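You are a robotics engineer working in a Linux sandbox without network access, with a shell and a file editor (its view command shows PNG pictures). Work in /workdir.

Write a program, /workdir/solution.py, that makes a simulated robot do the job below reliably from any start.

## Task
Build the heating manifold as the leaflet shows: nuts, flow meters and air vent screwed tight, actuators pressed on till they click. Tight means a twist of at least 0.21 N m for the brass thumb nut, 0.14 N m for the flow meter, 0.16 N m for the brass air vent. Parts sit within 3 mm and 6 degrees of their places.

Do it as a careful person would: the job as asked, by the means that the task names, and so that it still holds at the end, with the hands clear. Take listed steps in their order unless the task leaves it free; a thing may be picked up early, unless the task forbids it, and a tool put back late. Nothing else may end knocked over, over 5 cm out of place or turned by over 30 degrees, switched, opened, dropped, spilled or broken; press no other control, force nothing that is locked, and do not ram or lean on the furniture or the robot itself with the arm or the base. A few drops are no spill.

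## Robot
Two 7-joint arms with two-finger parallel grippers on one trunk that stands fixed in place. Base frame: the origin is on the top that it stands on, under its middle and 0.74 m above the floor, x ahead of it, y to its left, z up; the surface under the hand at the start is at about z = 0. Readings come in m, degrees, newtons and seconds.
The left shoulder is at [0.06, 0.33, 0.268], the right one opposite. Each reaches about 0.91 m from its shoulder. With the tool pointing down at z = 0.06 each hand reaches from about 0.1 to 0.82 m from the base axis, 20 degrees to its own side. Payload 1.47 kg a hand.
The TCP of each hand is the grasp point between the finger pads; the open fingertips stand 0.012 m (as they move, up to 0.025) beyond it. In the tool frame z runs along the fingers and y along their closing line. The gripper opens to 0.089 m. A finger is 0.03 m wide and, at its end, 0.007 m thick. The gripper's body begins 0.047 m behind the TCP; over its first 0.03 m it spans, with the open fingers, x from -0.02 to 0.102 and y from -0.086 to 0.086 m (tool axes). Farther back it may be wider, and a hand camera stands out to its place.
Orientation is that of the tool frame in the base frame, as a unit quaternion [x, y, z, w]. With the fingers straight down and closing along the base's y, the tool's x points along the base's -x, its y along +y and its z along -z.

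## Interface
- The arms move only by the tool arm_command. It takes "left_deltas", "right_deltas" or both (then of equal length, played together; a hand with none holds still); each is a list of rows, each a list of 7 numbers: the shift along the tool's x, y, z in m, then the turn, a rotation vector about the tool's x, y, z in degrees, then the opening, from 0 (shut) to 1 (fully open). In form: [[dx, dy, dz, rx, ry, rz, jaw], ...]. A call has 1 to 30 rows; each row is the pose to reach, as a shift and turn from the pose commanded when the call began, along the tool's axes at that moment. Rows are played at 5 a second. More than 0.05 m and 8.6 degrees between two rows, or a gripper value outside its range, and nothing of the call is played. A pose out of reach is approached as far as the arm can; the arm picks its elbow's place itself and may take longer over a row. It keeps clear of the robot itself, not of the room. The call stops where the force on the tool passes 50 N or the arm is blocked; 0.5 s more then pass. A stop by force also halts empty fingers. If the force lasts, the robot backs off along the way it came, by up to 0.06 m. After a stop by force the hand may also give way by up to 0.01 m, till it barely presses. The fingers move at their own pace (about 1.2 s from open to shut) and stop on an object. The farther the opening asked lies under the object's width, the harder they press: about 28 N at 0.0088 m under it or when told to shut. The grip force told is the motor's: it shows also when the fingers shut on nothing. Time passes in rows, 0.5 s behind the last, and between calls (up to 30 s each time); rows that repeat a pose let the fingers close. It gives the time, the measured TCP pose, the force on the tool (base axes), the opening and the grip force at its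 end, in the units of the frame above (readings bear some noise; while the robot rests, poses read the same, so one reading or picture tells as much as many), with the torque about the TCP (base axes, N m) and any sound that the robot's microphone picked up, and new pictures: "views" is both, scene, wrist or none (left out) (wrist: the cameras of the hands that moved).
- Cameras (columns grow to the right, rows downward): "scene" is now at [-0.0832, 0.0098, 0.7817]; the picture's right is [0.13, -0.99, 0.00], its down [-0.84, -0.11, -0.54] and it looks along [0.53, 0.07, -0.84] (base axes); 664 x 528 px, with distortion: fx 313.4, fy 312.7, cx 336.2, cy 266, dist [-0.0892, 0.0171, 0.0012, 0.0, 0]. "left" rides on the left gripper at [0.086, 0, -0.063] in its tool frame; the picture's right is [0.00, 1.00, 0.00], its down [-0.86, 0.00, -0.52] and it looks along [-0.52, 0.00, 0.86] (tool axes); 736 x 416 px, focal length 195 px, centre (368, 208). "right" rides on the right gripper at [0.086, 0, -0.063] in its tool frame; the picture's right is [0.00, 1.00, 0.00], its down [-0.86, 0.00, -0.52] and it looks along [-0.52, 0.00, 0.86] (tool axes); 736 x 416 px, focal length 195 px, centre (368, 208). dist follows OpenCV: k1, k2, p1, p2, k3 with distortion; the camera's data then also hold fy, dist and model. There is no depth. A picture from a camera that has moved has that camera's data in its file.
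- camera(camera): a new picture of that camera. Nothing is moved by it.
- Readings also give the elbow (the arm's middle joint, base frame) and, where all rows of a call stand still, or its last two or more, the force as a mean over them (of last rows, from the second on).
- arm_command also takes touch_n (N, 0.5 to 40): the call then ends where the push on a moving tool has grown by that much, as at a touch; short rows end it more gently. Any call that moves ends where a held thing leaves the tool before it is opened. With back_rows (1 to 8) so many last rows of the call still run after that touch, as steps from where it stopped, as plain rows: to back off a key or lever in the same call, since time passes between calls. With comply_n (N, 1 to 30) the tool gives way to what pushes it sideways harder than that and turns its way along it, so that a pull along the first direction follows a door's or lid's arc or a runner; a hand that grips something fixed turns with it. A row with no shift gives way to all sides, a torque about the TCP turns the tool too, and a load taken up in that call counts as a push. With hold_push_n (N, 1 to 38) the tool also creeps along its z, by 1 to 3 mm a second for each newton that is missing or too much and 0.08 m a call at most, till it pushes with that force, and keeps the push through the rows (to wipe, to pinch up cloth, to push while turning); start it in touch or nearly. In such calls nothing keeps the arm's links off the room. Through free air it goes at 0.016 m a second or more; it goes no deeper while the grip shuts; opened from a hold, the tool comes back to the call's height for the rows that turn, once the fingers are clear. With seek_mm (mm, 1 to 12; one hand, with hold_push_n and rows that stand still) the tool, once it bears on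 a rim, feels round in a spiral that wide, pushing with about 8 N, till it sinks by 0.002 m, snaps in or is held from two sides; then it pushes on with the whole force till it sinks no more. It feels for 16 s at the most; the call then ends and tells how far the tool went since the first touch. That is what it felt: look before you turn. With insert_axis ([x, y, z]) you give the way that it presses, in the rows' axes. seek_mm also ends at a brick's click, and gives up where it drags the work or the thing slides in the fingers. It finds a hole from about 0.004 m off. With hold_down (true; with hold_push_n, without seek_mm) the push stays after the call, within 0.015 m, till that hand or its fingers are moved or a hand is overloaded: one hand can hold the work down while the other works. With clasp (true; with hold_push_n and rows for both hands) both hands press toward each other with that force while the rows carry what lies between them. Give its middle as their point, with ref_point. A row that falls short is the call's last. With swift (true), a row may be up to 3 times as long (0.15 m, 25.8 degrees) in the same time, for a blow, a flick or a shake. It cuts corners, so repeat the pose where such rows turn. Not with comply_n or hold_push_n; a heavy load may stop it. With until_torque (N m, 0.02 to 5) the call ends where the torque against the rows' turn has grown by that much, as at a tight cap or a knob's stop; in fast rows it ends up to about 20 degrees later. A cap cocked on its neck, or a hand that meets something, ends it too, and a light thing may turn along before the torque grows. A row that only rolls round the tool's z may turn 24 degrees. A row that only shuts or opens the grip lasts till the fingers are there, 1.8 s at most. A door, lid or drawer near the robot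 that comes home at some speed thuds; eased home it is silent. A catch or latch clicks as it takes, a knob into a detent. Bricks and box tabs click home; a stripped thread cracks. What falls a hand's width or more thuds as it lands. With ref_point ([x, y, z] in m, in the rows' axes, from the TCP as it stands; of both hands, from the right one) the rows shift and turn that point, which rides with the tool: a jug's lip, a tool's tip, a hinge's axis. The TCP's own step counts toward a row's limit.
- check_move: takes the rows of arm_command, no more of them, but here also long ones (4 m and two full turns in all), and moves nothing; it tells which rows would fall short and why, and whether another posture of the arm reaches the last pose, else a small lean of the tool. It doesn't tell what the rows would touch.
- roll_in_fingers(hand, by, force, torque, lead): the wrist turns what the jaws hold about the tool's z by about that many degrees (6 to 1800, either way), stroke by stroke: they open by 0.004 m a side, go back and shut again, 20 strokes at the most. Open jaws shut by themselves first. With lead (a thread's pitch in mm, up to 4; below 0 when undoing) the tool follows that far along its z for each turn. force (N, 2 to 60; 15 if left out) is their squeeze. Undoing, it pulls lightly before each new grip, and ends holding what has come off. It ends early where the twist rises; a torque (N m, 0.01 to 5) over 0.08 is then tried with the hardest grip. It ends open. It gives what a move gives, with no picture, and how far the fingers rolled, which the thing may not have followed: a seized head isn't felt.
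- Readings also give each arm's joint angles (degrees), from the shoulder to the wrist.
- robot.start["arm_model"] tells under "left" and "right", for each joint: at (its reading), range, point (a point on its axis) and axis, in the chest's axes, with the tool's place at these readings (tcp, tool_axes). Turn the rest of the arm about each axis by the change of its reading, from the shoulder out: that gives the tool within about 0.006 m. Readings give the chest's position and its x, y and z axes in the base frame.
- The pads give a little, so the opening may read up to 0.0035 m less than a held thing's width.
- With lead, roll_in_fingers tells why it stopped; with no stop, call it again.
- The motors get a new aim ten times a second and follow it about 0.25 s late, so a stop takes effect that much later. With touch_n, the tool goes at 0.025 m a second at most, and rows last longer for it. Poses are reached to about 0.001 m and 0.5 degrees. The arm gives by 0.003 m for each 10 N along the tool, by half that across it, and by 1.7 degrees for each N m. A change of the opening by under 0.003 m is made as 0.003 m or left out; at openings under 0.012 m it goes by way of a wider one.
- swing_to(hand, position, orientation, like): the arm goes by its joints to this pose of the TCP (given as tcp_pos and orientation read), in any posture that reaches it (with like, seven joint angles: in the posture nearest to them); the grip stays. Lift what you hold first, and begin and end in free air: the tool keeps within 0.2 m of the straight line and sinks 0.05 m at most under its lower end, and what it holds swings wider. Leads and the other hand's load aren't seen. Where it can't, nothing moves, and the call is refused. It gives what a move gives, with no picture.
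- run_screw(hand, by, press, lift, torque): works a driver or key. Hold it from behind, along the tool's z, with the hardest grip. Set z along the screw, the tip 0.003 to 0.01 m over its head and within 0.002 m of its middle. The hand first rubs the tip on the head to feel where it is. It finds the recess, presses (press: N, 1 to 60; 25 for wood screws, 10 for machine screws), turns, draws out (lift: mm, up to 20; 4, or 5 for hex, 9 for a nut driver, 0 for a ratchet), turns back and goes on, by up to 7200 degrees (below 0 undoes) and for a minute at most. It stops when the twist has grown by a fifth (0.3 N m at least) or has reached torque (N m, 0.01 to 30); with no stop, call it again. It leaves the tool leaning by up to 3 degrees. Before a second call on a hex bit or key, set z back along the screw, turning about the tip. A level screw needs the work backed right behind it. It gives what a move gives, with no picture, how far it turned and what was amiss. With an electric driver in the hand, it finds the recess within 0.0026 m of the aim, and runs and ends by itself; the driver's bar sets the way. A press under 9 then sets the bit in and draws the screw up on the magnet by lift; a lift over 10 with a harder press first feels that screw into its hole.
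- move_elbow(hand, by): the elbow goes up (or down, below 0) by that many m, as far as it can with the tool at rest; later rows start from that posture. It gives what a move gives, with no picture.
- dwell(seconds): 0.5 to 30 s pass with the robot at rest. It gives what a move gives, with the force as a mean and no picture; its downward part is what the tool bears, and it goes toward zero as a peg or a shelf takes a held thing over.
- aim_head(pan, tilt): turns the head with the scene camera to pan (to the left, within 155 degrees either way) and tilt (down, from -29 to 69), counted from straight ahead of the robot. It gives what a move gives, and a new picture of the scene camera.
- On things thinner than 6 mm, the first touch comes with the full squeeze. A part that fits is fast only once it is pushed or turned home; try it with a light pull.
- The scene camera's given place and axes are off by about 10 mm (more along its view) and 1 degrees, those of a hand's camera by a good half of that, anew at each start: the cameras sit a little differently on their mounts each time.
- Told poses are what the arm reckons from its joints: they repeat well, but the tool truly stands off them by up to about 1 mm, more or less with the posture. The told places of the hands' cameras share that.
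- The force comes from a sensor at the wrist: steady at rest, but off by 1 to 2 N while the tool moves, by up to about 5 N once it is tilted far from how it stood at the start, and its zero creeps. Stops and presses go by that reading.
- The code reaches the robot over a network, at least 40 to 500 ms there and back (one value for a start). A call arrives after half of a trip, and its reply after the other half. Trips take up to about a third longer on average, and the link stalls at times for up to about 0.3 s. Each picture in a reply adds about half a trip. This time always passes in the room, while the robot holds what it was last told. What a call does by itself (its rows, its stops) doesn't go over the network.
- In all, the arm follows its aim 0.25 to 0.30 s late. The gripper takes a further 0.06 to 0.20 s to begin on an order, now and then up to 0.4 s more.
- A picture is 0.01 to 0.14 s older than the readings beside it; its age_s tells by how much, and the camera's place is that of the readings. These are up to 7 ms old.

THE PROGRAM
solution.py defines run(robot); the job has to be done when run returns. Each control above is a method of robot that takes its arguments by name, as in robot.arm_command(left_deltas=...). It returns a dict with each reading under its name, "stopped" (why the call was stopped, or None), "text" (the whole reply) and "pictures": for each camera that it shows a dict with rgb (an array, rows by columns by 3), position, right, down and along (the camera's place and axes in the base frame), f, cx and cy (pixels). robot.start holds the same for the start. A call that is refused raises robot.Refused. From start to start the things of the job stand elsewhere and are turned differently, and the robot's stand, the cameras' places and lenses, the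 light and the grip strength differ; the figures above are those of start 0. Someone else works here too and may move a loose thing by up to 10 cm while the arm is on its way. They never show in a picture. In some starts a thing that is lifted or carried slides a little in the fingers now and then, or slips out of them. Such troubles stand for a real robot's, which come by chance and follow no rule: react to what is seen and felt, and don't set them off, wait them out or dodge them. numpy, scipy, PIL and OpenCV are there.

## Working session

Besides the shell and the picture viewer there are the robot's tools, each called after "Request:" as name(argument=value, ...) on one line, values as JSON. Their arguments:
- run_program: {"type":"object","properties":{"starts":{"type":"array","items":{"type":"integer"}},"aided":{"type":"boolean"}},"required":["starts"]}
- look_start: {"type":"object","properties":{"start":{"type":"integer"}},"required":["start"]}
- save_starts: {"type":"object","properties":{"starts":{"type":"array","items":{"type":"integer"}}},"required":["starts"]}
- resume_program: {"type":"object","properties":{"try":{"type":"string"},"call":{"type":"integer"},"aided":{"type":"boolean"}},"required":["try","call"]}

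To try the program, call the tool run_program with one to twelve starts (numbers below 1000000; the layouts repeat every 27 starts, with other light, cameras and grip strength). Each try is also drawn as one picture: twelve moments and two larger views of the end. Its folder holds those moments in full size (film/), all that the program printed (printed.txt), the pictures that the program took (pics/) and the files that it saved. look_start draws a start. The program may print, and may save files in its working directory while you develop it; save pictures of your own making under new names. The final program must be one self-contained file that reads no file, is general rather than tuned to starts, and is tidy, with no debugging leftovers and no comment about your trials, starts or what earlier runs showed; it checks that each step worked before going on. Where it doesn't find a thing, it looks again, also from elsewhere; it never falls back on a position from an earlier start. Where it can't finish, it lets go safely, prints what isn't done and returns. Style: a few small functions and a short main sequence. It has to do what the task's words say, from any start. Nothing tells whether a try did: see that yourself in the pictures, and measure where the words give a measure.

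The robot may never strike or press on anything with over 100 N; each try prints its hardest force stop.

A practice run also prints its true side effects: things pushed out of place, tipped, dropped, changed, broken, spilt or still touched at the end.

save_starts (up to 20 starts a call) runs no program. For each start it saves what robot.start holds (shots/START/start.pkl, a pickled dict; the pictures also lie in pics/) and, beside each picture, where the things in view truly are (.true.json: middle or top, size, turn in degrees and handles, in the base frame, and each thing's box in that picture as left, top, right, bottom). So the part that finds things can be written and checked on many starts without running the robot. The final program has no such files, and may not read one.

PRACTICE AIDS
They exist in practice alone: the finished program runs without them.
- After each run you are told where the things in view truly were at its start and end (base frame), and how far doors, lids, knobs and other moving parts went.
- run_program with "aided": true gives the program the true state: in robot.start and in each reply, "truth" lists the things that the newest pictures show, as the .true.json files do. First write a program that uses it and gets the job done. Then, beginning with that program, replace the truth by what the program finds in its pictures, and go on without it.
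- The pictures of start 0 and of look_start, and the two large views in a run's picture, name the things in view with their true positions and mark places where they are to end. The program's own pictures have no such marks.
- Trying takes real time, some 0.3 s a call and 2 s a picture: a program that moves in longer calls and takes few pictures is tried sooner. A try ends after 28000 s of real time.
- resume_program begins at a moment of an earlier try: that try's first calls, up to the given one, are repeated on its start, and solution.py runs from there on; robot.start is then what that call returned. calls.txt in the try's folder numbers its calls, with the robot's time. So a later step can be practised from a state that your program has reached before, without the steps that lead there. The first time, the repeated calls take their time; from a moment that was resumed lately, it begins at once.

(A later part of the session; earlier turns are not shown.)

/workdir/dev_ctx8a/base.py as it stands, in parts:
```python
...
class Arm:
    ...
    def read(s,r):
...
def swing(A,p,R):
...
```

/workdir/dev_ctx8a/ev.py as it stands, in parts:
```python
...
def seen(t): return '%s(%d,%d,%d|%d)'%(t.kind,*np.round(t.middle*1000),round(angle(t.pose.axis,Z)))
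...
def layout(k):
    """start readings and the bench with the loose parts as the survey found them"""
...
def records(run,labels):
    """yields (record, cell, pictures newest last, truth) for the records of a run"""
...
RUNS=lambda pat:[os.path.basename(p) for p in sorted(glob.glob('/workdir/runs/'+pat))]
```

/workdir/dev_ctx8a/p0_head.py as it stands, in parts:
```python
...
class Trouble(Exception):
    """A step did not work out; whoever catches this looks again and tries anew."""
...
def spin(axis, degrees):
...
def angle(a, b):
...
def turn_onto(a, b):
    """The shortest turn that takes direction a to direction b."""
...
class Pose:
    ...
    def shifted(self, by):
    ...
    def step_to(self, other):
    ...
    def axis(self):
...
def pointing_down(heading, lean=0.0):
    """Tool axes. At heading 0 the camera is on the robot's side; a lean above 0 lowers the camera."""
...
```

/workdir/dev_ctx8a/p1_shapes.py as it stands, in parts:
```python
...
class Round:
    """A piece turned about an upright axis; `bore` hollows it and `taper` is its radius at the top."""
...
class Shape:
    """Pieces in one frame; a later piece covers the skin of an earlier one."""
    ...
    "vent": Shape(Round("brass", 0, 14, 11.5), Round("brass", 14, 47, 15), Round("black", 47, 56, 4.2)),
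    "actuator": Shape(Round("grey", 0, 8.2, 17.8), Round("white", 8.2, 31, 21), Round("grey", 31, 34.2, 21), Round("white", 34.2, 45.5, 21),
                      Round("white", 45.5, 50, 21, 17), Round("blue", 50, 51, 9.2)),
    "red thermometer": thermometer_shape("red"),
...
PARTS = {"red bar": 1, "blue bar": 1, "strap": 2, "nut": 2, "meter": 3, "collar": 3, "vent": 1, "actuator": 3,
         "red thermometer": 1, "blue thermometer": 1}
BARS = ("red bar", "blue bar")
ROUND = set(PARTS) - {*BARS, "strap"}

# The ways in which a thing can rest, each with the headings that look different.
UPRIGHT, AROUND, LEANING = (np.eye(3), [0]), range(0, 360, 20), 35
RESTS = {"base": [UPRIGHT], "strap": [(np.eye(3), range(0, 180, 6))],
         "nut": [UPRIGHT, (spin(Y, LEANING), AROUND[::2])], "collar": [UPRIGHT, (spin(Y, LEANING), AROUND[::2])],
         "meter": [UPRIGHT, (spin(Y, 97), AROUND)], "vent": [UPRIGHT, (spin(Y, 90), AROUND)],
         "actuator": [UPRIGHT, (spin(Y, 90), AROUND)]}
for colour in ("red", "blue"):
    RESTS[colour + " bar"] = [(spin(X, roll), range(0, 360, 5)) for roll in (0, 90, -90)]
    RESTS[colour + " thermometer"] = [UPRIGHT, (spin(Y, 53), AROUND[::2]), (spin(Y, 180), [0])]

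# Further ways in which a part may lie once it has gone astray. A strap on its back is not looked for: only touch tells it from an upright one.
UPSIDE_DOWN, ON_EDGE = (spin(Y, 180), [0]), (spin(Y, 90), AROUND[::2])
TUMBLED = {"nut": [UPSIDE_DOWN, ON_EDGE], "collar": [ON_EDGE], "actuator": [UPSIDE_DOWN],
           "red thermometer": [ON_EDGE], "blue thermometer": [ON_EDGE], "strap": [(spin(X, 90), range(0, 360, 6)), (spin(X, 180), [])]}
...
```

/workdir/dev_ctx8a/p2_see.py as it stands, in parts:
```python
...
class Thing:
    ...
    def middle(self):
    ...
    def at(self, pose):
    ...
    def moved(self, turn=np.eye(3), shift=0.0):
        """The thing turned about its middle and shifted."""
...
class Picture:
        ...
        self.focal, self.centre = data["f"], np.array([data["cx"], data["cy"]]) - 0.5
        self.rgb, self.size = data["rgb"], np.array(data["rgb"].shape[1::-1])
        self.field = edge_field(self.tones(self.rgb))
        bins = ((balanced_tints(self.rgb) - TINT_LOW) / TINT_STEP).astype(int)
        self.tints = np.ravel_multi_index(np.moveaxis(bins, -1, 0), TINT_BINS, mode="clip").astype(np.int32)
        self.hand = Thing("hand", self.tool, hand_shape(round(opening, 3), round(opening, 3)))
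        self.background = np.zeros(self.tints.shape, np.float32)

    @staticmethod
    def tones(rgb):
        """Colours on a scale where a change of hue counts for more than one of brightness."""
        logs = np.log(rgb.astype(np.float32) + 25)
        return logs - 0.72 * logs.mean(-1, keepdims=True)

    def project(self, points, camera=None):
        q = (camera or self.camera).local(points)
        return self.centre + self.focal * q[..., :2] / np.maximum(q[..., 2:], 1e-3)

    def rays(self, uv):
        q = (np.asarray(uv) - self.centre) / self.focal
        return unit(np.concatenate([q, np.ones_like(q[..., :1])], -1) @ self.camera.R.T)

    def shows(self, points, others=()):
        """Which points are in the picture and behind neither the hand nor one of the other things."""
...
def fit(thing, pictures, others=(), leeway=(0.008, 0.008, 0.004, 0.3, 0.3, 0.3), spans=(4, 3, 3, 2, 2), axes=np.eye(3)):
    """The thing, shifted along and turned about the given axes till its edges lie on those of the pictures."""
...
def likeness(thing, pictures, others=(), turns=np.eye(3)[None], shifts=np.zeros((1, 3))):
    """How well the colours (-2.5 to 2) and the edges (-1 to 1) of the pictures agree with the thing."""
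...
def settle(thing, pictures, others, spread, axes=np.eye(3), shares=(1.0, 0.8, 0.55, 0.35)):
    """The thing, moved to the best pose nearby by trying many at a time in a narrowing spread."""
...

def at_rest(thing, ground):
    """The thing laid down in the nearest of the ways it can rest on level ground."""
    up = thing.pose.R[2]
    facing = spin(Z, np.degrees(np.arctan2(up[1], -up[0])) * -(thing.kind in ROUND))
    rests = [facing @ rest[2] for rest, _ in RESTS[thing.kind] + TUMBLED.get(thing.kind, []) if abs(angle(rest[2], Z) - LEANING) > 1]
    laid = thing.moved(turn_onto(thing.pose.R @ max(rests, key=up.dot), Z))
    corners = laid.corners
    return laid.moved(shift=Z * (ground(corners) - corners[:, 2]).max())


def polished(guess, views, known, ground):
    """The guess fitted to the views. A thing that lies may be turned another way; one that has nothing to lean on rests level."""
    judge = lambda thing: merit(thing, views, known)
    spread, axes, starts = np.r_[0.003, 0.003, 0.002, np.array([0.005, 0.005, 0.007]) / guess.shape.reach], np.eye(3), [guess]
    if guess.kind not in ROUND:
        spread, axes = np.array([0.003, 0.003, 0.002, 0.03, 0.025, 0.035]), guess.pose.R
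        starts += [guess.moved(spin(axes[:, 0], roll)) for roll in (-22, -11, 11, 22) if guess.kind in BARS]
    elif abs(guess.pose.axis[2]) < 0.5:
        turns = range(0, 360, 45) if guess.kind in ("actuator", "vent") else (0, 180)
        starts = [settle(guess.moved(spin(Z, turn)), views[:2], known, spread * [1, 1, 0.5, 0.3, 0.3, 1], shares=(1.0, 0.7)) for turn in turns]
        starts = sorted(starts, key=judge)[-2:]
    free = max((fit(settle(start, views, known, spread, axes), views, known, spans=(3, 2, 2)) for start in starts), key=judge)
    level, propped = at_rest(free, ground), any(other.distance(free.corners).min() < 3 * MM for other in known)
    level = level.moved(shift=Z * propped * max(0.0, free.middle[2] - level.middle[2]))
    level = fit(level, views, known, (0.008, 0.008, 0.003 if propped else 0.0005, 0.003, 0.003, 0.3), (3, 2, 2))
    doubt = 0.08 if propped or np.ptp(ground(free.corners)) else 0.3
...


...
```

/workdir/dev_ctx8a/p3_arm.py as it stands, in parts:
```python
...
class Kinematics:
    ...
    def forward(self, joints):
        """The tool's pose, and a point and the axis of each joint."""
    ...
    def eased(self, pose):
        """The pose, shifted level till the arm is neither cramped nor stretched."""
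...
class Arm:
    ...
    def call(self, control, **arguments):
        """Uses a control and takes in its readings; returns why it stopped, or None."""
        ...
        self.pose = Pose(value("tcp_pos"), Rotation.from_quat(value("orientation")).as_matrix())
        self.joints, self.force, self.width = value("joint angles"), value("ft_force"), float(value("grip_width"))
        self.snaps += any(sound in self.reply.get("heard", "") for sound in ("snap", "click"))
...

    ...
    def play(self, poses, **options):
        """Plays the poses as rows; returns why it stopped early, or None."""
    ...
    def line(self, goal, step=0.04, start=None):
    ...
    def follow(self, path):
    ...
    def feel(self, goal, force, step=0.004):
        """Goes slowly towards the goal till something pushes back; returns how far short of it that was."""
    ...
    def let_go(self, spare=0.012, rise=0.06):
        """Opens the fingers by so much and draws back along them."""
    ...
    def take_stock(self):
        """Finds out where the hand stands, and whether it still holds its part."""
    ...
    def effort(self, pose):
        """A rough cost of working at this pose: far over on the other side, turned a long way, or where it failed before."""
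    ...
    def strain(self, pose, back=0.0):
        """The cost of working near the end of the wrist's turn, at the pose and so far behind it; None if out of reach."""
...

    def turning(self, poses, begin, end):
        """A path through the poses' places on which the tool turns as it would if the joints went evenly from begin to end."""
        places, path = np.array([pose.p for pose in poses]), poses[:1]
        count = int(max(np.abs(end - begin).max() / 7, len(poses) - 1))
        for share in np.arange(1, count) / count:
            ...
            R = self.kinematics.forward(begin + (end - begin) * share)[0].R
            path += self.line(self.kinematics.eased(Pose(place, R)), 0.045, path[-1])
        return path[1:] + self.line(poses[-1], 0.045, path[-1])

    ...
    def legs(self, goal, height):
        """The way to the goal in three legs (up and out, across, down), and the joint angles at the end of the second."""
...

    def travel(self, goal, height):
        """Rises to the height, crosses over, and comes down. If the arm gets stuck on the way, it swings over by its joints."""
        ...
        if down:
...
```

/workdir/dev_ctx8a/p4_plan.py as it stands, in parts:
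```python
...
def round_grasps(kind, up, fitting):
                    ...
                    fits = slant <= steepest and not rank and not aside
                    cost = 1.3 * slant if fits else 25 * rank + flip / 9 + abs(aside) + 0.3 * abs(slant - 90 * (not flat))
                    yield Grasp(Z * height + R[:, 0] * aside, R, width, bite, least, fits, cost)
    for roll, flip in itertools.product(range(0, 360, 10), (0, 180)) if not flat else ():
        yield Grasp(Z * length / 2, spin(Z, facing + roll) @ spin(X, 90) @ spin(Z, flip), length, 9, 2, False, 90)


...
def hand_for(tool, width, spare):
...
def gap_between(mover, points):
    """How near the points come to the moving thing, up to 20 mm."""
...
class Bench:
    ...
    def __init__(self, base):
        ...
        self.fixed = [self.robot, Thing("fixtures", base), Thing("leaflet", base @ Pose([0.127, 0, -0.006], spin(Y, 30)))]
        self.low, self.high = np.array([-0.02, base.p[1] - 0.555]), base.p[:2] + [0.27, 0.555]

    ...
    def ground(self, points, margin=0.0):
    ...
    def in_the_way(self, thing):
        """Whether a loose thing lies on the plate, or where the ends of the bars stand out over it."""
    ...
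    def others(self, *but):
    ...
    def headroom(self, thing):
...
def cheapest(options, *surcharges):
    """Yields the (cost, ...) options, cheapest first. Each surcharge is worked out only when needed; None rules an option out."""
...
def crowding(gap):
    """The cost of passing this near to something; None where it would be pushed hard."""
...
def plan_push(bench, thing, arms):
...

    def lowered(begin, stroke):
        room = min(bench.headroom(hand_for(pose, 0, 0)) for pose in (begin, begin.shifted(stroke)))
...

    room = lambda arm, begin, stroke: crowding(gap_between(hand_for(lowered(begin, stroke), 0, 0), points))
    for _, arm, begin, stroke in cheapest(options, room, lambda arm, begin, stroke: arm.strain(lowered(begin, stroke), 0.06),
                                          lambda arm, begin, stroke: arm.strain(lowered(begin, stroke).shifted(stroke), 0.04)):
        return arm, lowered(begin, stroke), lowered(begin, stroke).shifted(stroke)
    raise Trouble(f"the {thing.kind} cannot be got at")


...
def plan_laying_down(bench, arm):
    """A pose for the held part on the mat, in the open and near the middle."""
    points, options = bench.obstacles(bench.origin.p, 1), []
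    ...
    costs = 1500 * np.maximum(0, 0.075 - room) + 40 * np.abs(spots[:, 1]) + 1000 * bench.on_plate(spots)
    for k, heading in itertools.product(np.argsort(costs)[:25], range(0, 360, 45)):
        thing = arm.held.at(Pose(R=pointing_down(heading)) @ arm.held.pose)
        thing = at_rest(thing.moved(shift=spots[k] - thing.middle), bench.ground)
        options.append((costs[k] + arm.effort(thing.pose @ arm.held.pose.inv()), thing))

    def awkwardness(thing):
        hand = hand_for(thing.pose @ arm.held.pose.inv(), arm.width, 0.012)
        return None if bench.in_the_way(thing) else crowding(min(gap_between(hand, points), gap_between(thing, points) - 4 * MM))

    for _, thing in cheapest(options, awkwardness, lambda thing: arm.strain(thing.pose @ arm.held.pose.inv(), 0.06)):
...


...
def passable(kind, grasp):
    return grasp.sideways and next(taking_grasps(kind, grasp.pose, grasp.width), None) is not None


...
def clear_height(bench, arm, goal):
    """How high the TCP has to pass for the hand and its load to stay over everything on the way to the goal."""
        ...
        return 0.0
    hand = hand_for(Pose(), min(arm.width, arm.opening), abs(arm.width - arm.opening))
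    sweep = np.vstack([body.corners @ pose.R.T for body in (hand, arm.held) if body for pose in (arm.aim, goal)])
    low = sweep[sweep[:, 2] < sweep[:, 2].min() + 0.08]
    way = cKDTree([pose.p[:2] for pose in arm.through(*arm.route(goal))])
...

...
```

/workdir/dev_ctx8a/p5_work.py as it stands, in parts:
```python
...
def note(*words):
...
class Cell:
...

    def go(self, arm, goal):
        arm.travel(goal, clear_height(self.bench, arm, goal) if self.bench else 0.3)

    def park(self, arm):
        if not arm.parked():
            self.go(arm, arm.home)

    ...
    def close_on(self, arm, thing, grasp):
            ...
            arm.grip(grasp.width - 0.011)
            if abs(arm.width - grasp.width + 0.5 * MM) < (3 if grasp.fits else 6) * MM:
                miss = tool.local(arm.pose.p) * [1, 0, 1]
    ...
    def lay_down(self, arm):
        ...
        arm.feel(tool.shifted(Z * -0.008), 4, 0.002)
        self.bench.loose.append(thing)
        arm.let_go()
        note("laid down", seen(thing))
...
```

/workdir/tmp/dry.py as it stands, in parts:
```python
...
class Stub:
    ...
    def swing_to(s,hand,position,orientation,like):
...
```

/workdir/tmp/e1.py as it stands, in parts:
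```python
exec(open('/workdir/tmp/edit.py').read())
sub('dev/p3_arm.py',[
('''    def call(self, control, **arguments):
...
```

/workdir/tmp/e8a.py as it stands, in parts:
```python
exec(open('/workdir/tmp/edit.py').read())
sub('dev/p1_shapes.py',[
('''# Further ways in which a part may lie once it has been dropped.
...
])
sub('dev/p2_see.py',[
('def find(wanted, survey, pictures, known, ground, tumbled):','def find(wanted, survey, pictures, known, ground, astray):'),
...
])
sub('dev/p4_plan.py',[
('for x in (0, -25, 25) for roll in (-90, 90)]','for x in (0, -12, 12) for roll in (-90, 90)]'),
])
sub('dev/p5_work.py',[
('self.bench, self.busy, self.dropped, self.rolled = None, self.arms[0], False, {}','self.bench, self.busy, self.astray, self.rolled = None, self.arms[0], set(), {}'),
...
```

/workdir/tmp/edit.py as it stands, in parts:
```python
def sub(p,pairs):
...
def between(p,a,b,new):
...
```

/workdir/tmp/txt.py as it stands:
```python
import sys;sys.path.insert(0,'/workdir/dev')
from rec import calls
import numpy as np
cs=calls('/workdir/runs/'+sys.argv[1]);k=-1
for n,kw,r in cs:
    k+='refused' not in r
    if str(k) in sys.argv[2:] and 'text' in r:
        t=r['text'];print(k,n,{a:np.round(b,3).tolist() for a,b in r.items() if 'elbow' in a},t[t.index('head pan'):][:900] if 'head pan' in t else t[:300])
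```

```bash
cd /workdir
grep -m1 "stops so far" runs/025_start162/notes.txt runs/025_start174/notes.txt | cut -c1-250; awk -F'[][ ]' '$2>=58 && $2<=125' runs/025_start174/notes.txt | cut -c1-170; awk -F'[][ ]' '$2>=56 && $2<=80' runs/025_start188/notes.txt | cut -c1-170;  awk -F'[][ ]' '$2>=415 && $2<=440' runs/025_start167/notes.txt | cut -c1-170; awk -F'[][ ]' '$2>=345 && $2<=425' runs/025_start175/notes.txt | cut -c1-170; awk -F'[][ ]' '$2>=435 && $2<=475' runs/025_start187/notes.txt | cut -c1-170
```

```text
runs/025_start162/notes.txt:[645 1932s] roll [454.4,176.5,137.1] stops so far: 1, the hardest at 50 N | fingers rolled: 1059.0 | strokes: 8 | stopped: the twist at the wrist rose to
runs/025_start174/notes.txt:[795 2451s] roll [453.9,127.4,136.9] stops so far: 1, the hardest at 50 N | fingers rolled: 1080.0 | strokes: 8 | stopped: the twist at the wrist rose to
[64 200s] take actuator(425,-193,30|90){0.2,-0.2,0.1|0} right tilt 15 cost 126 fits 0 spare 16
[70 212s] hold actuator(419,-202,96|90){0.5,0.2,-0.4|0} 1.58 0.41 41.7
[74 223s] laid down actuator(367,-226,30|90)
[80 235s] take blue bar(409,244,50|4){-0.9,0.6,1.4|-4} left tilt 4 cost 5 fits 1 spare 16
[86 248s] hold blue bar(409,241,117|4){-1.0,1.4,2.2|0} 1.76 0.293 32
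[90 255s] hold blue bar(363,-2,98|0){0.1,2.3,2.4|1} 1.73 0.224 32
[90 255s] track [0.45,-0.06] 0.00246 base [408.5,-1.4] [0.65,0.34]
[92 260s] poke [0.0,0.0] -1.31 [-0.11,0.44] [-0.1,-0.2,-5.4]
[98 267s] track [-0.84,-0.38] -0.0123 base [407.7,-1.8] [0.89,0.63]
[98 267s] inspect blue bar(364,-2,61|0){0.4,1.7,-0.5|0} [0.04,0.97,0.96] [0.2,-0.34,0.12] [1.79,0.45]
[98 267s] === step 1
[102 275s] take red bar(434,402,49|9){-1.4,2.0,-1.0|-7} left tilt 9 cost 9 fits 1 spare 16
[105 284s] short 0.617 width 34.8 32
[105 284s] TROUBLE the fingers did not close on the red bar
[113 294s] === step 1
[117 307s] take red bar(433,401,49|4){0.1,2.7,-0.5|-2} left tilt 4 cost 22 fits 1 spare 16
[123 319s] hold red bar(432,403,117|4){0.7,2.1,-0.6|-1} 1.73 0.337 32
[56 140s] found blue bar(358,246,50|0){0.4,-0.8,1.2|0} red bar(387,396,47|8){-0.4,1.6,1.4|-4} strap(143,31,12|11){-0.1,0.3,-0.2|-7} actuator(381,-396,30|90){-0.7,-0.4,0.2
[56 140s] === step 0
[61 177s] take blue bar(359,247,51|8){-1.3,-2.2,-0.4|-8} left tilt 8 cost 9 fits 1 spare 16
[64 187s] short 0.873 width 34.5 32
[64 187s] TROUBLE the fingers did not close on the blue bar
[80 212s] === step 0
[418 1410s] take meter(351,-282,20|92){-1.5,0.5,-0.5|5} right tilt 19 cost 215 fits 0 spare 16
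[422 1432s] TROUBLE the meter slipped
[425 1436s] TROUBLE the meter slipped
[433 1446s] === step 8
[437 1458s] take meter(351,-281,21|97){-1.1,-0.2,-0.5|0} right tilt 19 cost 194 fits 0 spare 9
[361 1179s] TROUBLE no meter was found that can be taken
[365 1184s] === step 8
[392 1249s] push meter(196,-284,13|87){2.4,0.6,1.6|-2} [-4.6,59.8,0.2]
[401 1259s] take meter(190,-260,15|81){2.3,0.2,-0.4|4} right tilt 33 cost 178 fits 0 spare 16
[407 1270s] hold meter(211,-262,77|81){2.4,0.8,0.1|4} 0.747 0.291 25.6
[412 1283s] laid down meter(243,124,40|0)
[422 1309s] take meter(241,124,40|0){-0.6,0.5,0.0|0} left tilt 0 cost 0 fits 1 spare 16
[438 1491s] hold collar(402,51,169|1){2.1,0.4,-0.4|0} 1.43 0.341 30
[438 1491s] track [0.4,-0.17] 0.0308 base [356.9,-0.8] [0.3,0.52] [1.31,0.45] [1.81,0.36]
[440 1497s] poke [0.0,0.0] 10.6 [0.72,0.43] [0.3,0.6,-0.9]
[442 1500s] poke [1.5,0.0] 10.5 [1.02,-0.57] [0.0,0.3,-0.6]
[444 1503s] poke [-1.5,0.0] 9.1 [-1.48,-0.47] [-0.1,-0.1,-0.6]
[446 1506s] poke [0.0,1.5] 10.5 [-0.18,1.13] [-0.7,-0.5,-0.5]
[448 1508s] poke [-0.0,-1.5] 9.1 [0.12,-1.07] [-0.3,0.4,-0.4]
[451 1512s] hold collar(402,51,168|0){1.9,1.4,-0.0|3} 1.43 0.302 30
[451 1512s] track [-0.1,-0.18] 0.0437 base [356.8,-1.0] [0.32,0.54] [1.37,0.47] [1.81,0.32]
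[453 1517s] poke [0.0,0.0] 9.8 [0.12,0.81] [-0.4,0.1,-0.5]
[455 1520s] poke [1.06,1.06] 9.8 [0.92,0.21] [-0.5,-0.1,-0.6]
[457 1523s] poke [-1.06,-1.06] 7.7 [-0.78,-0.89] [-0.2,0.4,-0.8]
[459 1526s] poke [-1.06,1.06] 9.6 [-0.88,1.21] [-0.2,-0.2,-0.4]
[461 1528s] poke [1.06,-1.06] 8.6 [0.22,-0.79] [-0.1,0.4,-0.5]
[463 1531s] poke [0.0,0.0] 8.6 [0.62,-0.39] [0.0,0.3,-0.6]
[464 1535s] sought 0.101 [-1.18,-1.69] stopped in row 10 (right hand): it sank and bears again, or is held from two sides; the commanded pose is now 
[470 1541s] track [-0.03,-0.12] -0.052 base [356.7,-1.1] [0.88,0.54] [1.2,0.46] [1.85,0.41]
[470 1541s] inspect collar(402,50,103|0){0.1,0.1,-0.7|0} [0.2,0.18,0.68] [-0.0,0.0,-0.0] [1.85,0.44]
[470 1541s] === step 10
[475 1550s] take collar(343,-221,16|0){1.9,1.3,0.1|0} right tilt 0 cost 0 fits 1 spare 16
```

```bash
cd /workdir; python3 tmp/txt.py 025_start162 645 | cut -c1-600; python3 tmp/cl.py 025_start162 641 647 | cut -c1-300; cat > tmp/e8b.py <<'E'
exec(open('/workdir/tmp/edit.py').read())
sub('dev/p1_shapes.py',[
('''    "actuator": Shape(Round("grey", 0, 8.2, 17.8), Round("white", 8.2, 31, 21), Round("grey", 31, 34.2, 21), Round("white", 34.2, 45.5, 21),
                      Round("white", 45.5, 50, 21, 17), Round("blue", 50, 51, 9.2)),''',
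'''    "actuator": Shape(Round("grey", 0, 8.2, 17.8, bore=12.5), Round("white", 8.2, 31, 21), Round("grey", 7.5, 8.2, 12.5),
                      Round("grey", 31, 34.2, 21), Round("white", 34.2, 45.5, 21), Round("white", 45.5, 50, 21, 17), Round("blue", 50, 51, 9.2)),'''),
('''ROUND = set(PARTS) - {*BARS, "strap"}
''','''ROUND = set(PARTS) - {*BARS, "strap"}
RINGS = ("nut", "collar")
'''),
('''UPRIGHT, AROUND, LEANING = (np.eye(3), [0]), range(0, 360, 20), 35
''','''UPRIGHT, UPSIDE_DOWN, AROUND, LEANING = (np.eye(3), [0]), (spin(Y, 180), [0]), range(0, 360, 20), 35
'''),
('"actuator": [UPRIGHT, (spin(Y, 90), AROUND)]}','"actuator": [UPRIGHT, UPSIDE_DOWN, (spin(Y, 90), AROUND)]}'),
('AROUND[::2]), (spin(Y, 180), [0])]','AROUND[::2]), UPSIDE_DOWN]'),
('UPSIDE_DOWN, ON_EDGE = (spin(Y, 180), [0]), (spin(Y, 90), AROUND[::2])','ON_EDGE = (spin(Y, 90), AROUND[::2])'),
('"collar": [ON_EDGE], "actuator": [UPSIDE_DOWN],','"collar": [ON_EDGE],'),
])
sub('dev/p2_see.py',[
('''        starts = sorted(starts, key=judge)[-2:]
''','''        starts = sorted(starts, key=judge)[-2:]
    elif guess.kind == "actuator":
        starts.append(guess.moved(spin(X, 180)))
'''),
])
sub('dev/p3_arm.py',[
('''    @staticmethod
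    def plain(joints):''','''    @staticmethod
    def unmirrored(joints):
        """The shoulder has two sets of angles for each posture; this is the one with the upper arm twisted less."""
        mirrored = (joints * [1, -1, 1, 1, 1, 1, 1] + [180, 0, 180, 0, 0, 0, 0] + [180, 180, 180, 90, 180, 180, 180]) % 360 - [180, 180, 180, 90, 180, 180, 180]
        return mirrored if abs(joints[2]) > 90 else joints

    @staticmethod
    def plain(joints):'''.replace('''        mirrored = (joints * [1, -1, 1, 1, 1, 1, 1] + [180, 0, 180, 0, 0, 0, 0] + [180, 180, 180, 90, 180, 180, 180]) % 360 - [180, 180, 180, 90, 180, 180, 180]
        return mirrored if abs(joints[2]) > 90 else joints''','''        swivel, lift, twist = joints[:3]
        return np.r_[swivel % 360 - 180, -lift, twist % 360 - 180, joints[3:]] if abs(twist) > 90 else joints''')),
('self.joints, self.force, self.width = value("joint angles"), value("ft_force"), float(value("grip_width"))',
 'self.joints, self.force, self.width = Kinematics.unmirrored(value("joint angles")), value("ft_force"), float(value("grip_width"))'),
('''    def turning(self, poses, begin, end):
        """A path through the poses' places on which the tool turns as it would if the joints went evenly from begin to end."""
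        places, path = np.array([pose.p for pose in poses]), poses[:1]
''','''    def bulk(self):
        """Points of the hand and its load, in the tool's frame."""
        hand = hand_for(Pose(), min(self.width, self.opening), abs(self.width - self.opening))
        return np.vstack([body.corners for body in (hand, self.held) if body])

    def turning(self, poses, begin, end):
        """A path through the poses' places on which the tool turns as it would if the joints went evenly from begin to end."""
        places, path, bulk = np.array([pose.p for pose in poses]), poses[:1], self.bulk()
        lowest = min((bulk @ pose.R[2]).min() for pose in (poses[0], poses[-1]))
'''),
('''            path += self.line(self.kinematics.eased(Pose(place, R)), 0.045, path[-1])
''','''            pose = Pose(place, R).shifted(Z * max(0.0, lowest - (bulk @ R[2]).min()))
            path += self.line(self.kinematics.eased(pose), 0.045, path[-1])
'''),
])
between('dev/p3_arm.py','    def travel(self, goal, height):',None,'''    def swing(self, goal, height):
        """Works the hand loose where it got stuck and swings it over by its joints; returns the rest of the way to the goal."""
        for way in (Z, self.sign * Y, X):
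            self.feel(self.aim.shifted(0.06 * way), 6, 0.01)
            _, across, down, end = self.legs(goal, max(height, 0.15) + 0.06)
            with contextlib.suppress(self.robot.Refused):
                self.robot.swing_to(hand=self.side, position=across[-1].p.tolist(), like=end.tolist(),
                                    orientation=Rotation.from_matrix(across[-1].R).as_quat().tolist())
                self.take_stock()
                return self.line(across[-1]) + down
        raise Trouble(f"the {self.side} arm is stuck")

    def travel(self, goal, height):
        """Rises to the height, crosses over, and comes down."""
        if abs(self.joints[2]) > 50 and abs(self.joints[1]) > 15:
            self.call("move_elbow", hand=self.side, by=0.2)
        out, across, down, _ = self.legs(goal, height)
        if len(across) < 8:
            return self.follow(out + across + down)
        if self.play(out + across + across[-1:]):
            note("STUCK", self.side, self.pose.p / MM, self.joints, "for", goal.p / MM)
            down = self.swing(goal, height)
        if down:
            self.follow(down)
''')
sub('dev/p4_plan.py',[
('''                    cost = 1.3 * slant if fits else 25 * rank + flip / 9 + abs(aside) + 0.3 * abs(slant - 90 * (not flat))
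''','''                    cost = 1.3 * slant if fits else 25 * rank + flip / 9 + abs(aside) + 0.3 * abs(slant - 90 * (not flat))
                    cost += 1.2 * max(0, slant - 48) * (kind in RINGS)
'''),
('self.low, self.high = np.array([-0.02, base.p[1] - 0.555]), base.p[:2] + [0.27, 0.555]','self.low, self.high = np.array([0.0, base.p[1] - 0.59]), base.p[:2] + [0.27, 0.59]'),
('''    """A pose for the held part on the mat, in the open and near the middle."""''',
 '''    """A pose for the held part on the mat, in the open and near the middle. A ring is set down as upright as may be, to fall flat."""'''),
('''    for k, heading in itertools.product(np.argsort(costs)[:25], range(0, 360, 45)):
        thing = arm.held.at(Pose(R=pointing_down(heading)) @ arm.held.pose)
        thing = at_rest(thing.moved(shift=spots[k] - thing.middle), bench.ground)
        options.append((costs[k] + arm.effort(thing.pose @ arm.held.pose.inv()), thing))
''','''    ring = arm.held.kind in RINGS
    for k, heading, lean in itertools.product(np.argsort(costs)[:25], range(0, 360, 45), range(-44, 45, 11) if ring else [0]):
        thing = arm.held.at(Pose(R=pointing_down(heading, lean)) @ arm.held.pose)
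        thing = (lowered if ring else at_rest)(thing.moved(shift=spots[k] - thing.middle), bench.ground)
        slant = 3 * max(15, angle(thing.pose.axis, Z)) * ring + abs(lean)
        options.append((costs[k] + slant + arm.effort(thing.pose @ arm.held.pose.inv()), thing))
'''),
('''        return None if bench.in_the_way(thing) else crowding(min(gap_between(hand, points), gap_between(thing, points) - 4 * MM))
''','''        if not bench.in_the_way(thing) and (not ring or bench.headroom(hand) > -2 * MM):
            return crowding(min(gap_between(hand, points), gap_between(thing, points) - 4 * MM))
'''),
('    return grasp.sideways and next(','    return grasp.sideways and kind not in RINGS and next('),
('''    hand = hand_for(Pose(), min(arm.width, arm.opening), abs(arm.width - arm.opening))
    sweep = np.vstack([body.corners @ pose.R.T for body in (hand, arm.held) if body for pose in (arm.aim, goal)])
''','''    sweep = np.vstack([arm.bulk() @ pose.R.T for pose in (arm.aim, goal)])
'''),
('''    def lowered(begin, stroke):''','''    def low(begin, stroke):'''),
('''    room = lambda arm, begin, stroke: crowding(gap_between(hand_for(lowered(begin, stroke), 0, 0), points))
    for _, arm, begin, stroke in cheapest(options, room, lambda arm, begin, stroke: arm.strain(lowered(begin, stroke), 0.06),
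                                          lambda arm, begin, stroke: arm.strain(lowered(begin, stroke).shifted(stroke), 0.04)):
        return arm, lowered(begin, stroke), lowered(begin, stroke).shifted(stroke)
''','''    room = lambda arm, begin, stroke: crowding(gap_between(hand_for(low(begin, stroke), 0, 0), points))
    for _, arm, begin, stroke in cheapest(options, room, lambda arm, begin, stroke: arm.strain(low(begin, stroke), 0.06),
                                          lambda arm, begin, stroke: arm.strain(low(begin, stroke).shifted(stroke), 0.04)):
        return arm, low(begin, stroke), low(begin, stroke).shifted(stroke)
'''),
])
sub('dev/p2_see.py',[
('''def at_rest(thing, ground):''','''def lowered(thing, ground):
    corners = thing.corners
    return thing.moved(shift=Z * (ground(corners) - corners[:, 2]).max())


def at_rest(thing, ground):'''),
('''    laid = thing.moved(turn_onto(thing.pose.R @ max(rests, key=up.dot), Z))
    corners = laid.corners
    return laid.moved(shift=Z * (ground(corners) - corners[:, 2]).max())
''','''    return lowered(thing.moved(turn_onto(thing.pose.R @ max(rests, key=up.dot), Z)), ground)
'''),
])
sub('dev/p5_work.py',[
('''    def go(self, arm, goal):
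        arm.travel(goal, clear_height(self.bench, arm, goal) if self.bench else 0.3)
''','''    def go(self, arm, goal):
        """The nook between the robot's post and the other shoulder is entered and left from the front, without rising."""
        nooks = [pose for pose in (arm.aim, goal) if pose.p[0] < 0.16 and arm.sign * pose.p[1] < 0]
        for stop in [pose.shifted(X * (0.17 - pose.p[0])) for pose in nooks if len(nooks) == 1] + [goal]:
            arm.travel(stop, clear_height(self.bench, arm, stop) if self.bench else 0.3)
'''),
('if abs(arm.width - grasp.width + 0.5 * MM) < (3 if grasp.fits else 6) * MM:','if abs(arm.width - grasp.width + 0.5 * MM) < (6 if not grasp.fits else 4.4 if thing.kind in BARS else 3) * MM:'),
('''        self.bench.loose.append(thing)
        arm.let_go()''','''        self.bench.loose.append(at_rest(thing, self.bench.ground))
        arm.let_go()'''),
])
E
python3 tmp/e8b.py; export OMP_NUM_THREADS=1 OPENBLAS_NUM_THREADS=1; python3 - <<'E'
exec(open('/workdir/dev/ev.py').read())
st,b=layout(3)
for d in('left','right'):
    k=Kinematics(st,d);j=np.array([-78,-14,130,110,12,62,106.]);u=Kinematics.unmirrored(j);print(u,(k.forward(j)[0].step_to(k.forward(u)[0])*1000).round(1))
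    j=np.array([114,30,-141,160,-25,48,42.]);u=Kinematics.unmirrored(j);print(u,(k.forward(j)[0].step_to(k.forward(u)[0])*1000).round(1))
for run in RUNS('02[45]_*'):
  for r,c,t,pics,truth in records(run,('look',)):
    if t.kind!='actuator' or abs(t.pose.axis[2])<.5: continue
    b=c.bench;old=min(b.loose,key=lambda o:np.linalg.norm(o.middle-t.middle));others=b.others(old)
    new=polished(old,pics,others,b.ground);fl=fit(settle(new.moved(spin(X,180)),pics,others,[.003]*3+[.03]*3),pics,others)
    print(run,r['n'],seen(old),seen(new),np.ravel(likeness(new,pics,others)).round(2),'flip',np.ravel(likeness(fl,pics,others)).round(2))
E
```

```text
645 roll_in_fingers {'left_elbow': [0.103, 0.312, 0.562], 'right_elbow': [-0.143, -0.263, 0.475]} head pan, tilt: [6.6, 58.1]
stops so far: 1, the hardest at 50 N
fingers rolled: 1059.0
strokes: 8
stopped: the twist at the wrist rose to the torque asked for
641 arm_ left_de=6 [454.3, 178.0, 213.1] tilt0 F [0.3, -0.8, -0.1] w88.9 j [-10, -9, 30, 128, 5, 60, 107]  stops so far: 1, the hardest at 50 N
642 came camera=left 
643 arm_ left_de=5 [454.5, 175.5, 191.6] tilt0 F [0.6, -0.7, 0.0] w42.5 j [-10, -7, 30, 130, 4, 56, 108]  stops so far: 1, the hardest at 50 N
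644 arm_ left_de=14 touch_n=7 [453.9, 175.9, 141.1] tilt0 F [0.5, -0.8, 0.3] w42.5 j [-9, -2, 31, 135, 2, 47, 110]  stops so far: 1, the hardest at 50 N
645 roll hand=left by=1200.0 force=20 torque=0.24 lead=1.5 [454.4, 176.5, 137.1] tilt1 F [0.2, -0.7, 0.3] w46.8 j [8, -1, 14, 134, 0, 48, -7]  stops so far: 1, the hardest at 50 N fingers rolled: 1059.0 strokes: 8 stopped: the twist at the wrist rose to the torque asked for
646 roll hand=left by=1200.0 force=20 torque=0.24 lead=1.5 [454.3, 176.5, 137.0] tilt1 F [0.3, -0.6, 0.0] w45.7 j [8, -1, 14, 134, 0, 48, -10]  stops so far: 1, the hardest at 50 N fingers rolled: 2.0 strokes: 2 stopped: the twist at the wrist rose to the torque asked for
647 arm_ left_de=1 [454.3, 176.5, 136.9] tilt1 F [0.4, -0.6, 0.0] w49.7 j [8, -1, 14, 134, 0, 48, -10]  stops so far: 1, the hardest at 50 N
[102.  14. -50. 110.  12.  62. 106.] [-0.   0.  -0.  -0.  -0.1  0. ]
[-66. -30.  39. 160. -25.  48.  42.] [ 0. -0. -0.  0.  0. -0.]
[102.  14. -50. 110.  12.  62. 106.] [ 0.   0.1 -0.   0.   0.  -0. ]
[-66. -30.  39. 160. -25.  48.  42.] [-0.  -0.1 -0.  -0.  -0.   0. ]
024_start137 534 actuator(403,-343,33|0) actuator(403,-343,33|0) [1.88 0.66] flip [1.86 0.37]
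024_start149 758 actuator(529,-347,35|180) actuator(528,-347,34|180) [1.87 0.59] flip [0.57 0.28]
025_start167 693 actuator(503,-426,25|0) actuator(503,-425,26|180) [1.44 0.54] flip [0.43 0.27]
025_start167 744 actuator(243,-51,35|0) actuator(244,-50,35|180) [1.7 0.5] flip [0.51 0.26]
025_start167 794 actuator(243,-51,35|0) actuator(240,-49,35|180) [1.67 0.49] flip [0.58 0.27]
025_start167 844 actuator(243,-51,35|0) actuator(246,-51,35|180) [1.64 0.5 ] flip [0.52 0.24]
025_start167 1088 actuator(244,-10,34|180) actuator(244,-10,35|180) [1.83 0.55] flip [0.42 0.39]
025_start179 811 actuator(225,15,35|180) actuator(225,14,34|180) [1.7 0.5] flip [0.5  0.27]
025_start188 672 actuator(354,-215,33|0) actuator(353,-215,33|0) [1.87 0.66] flip [1.84 0.38]
```

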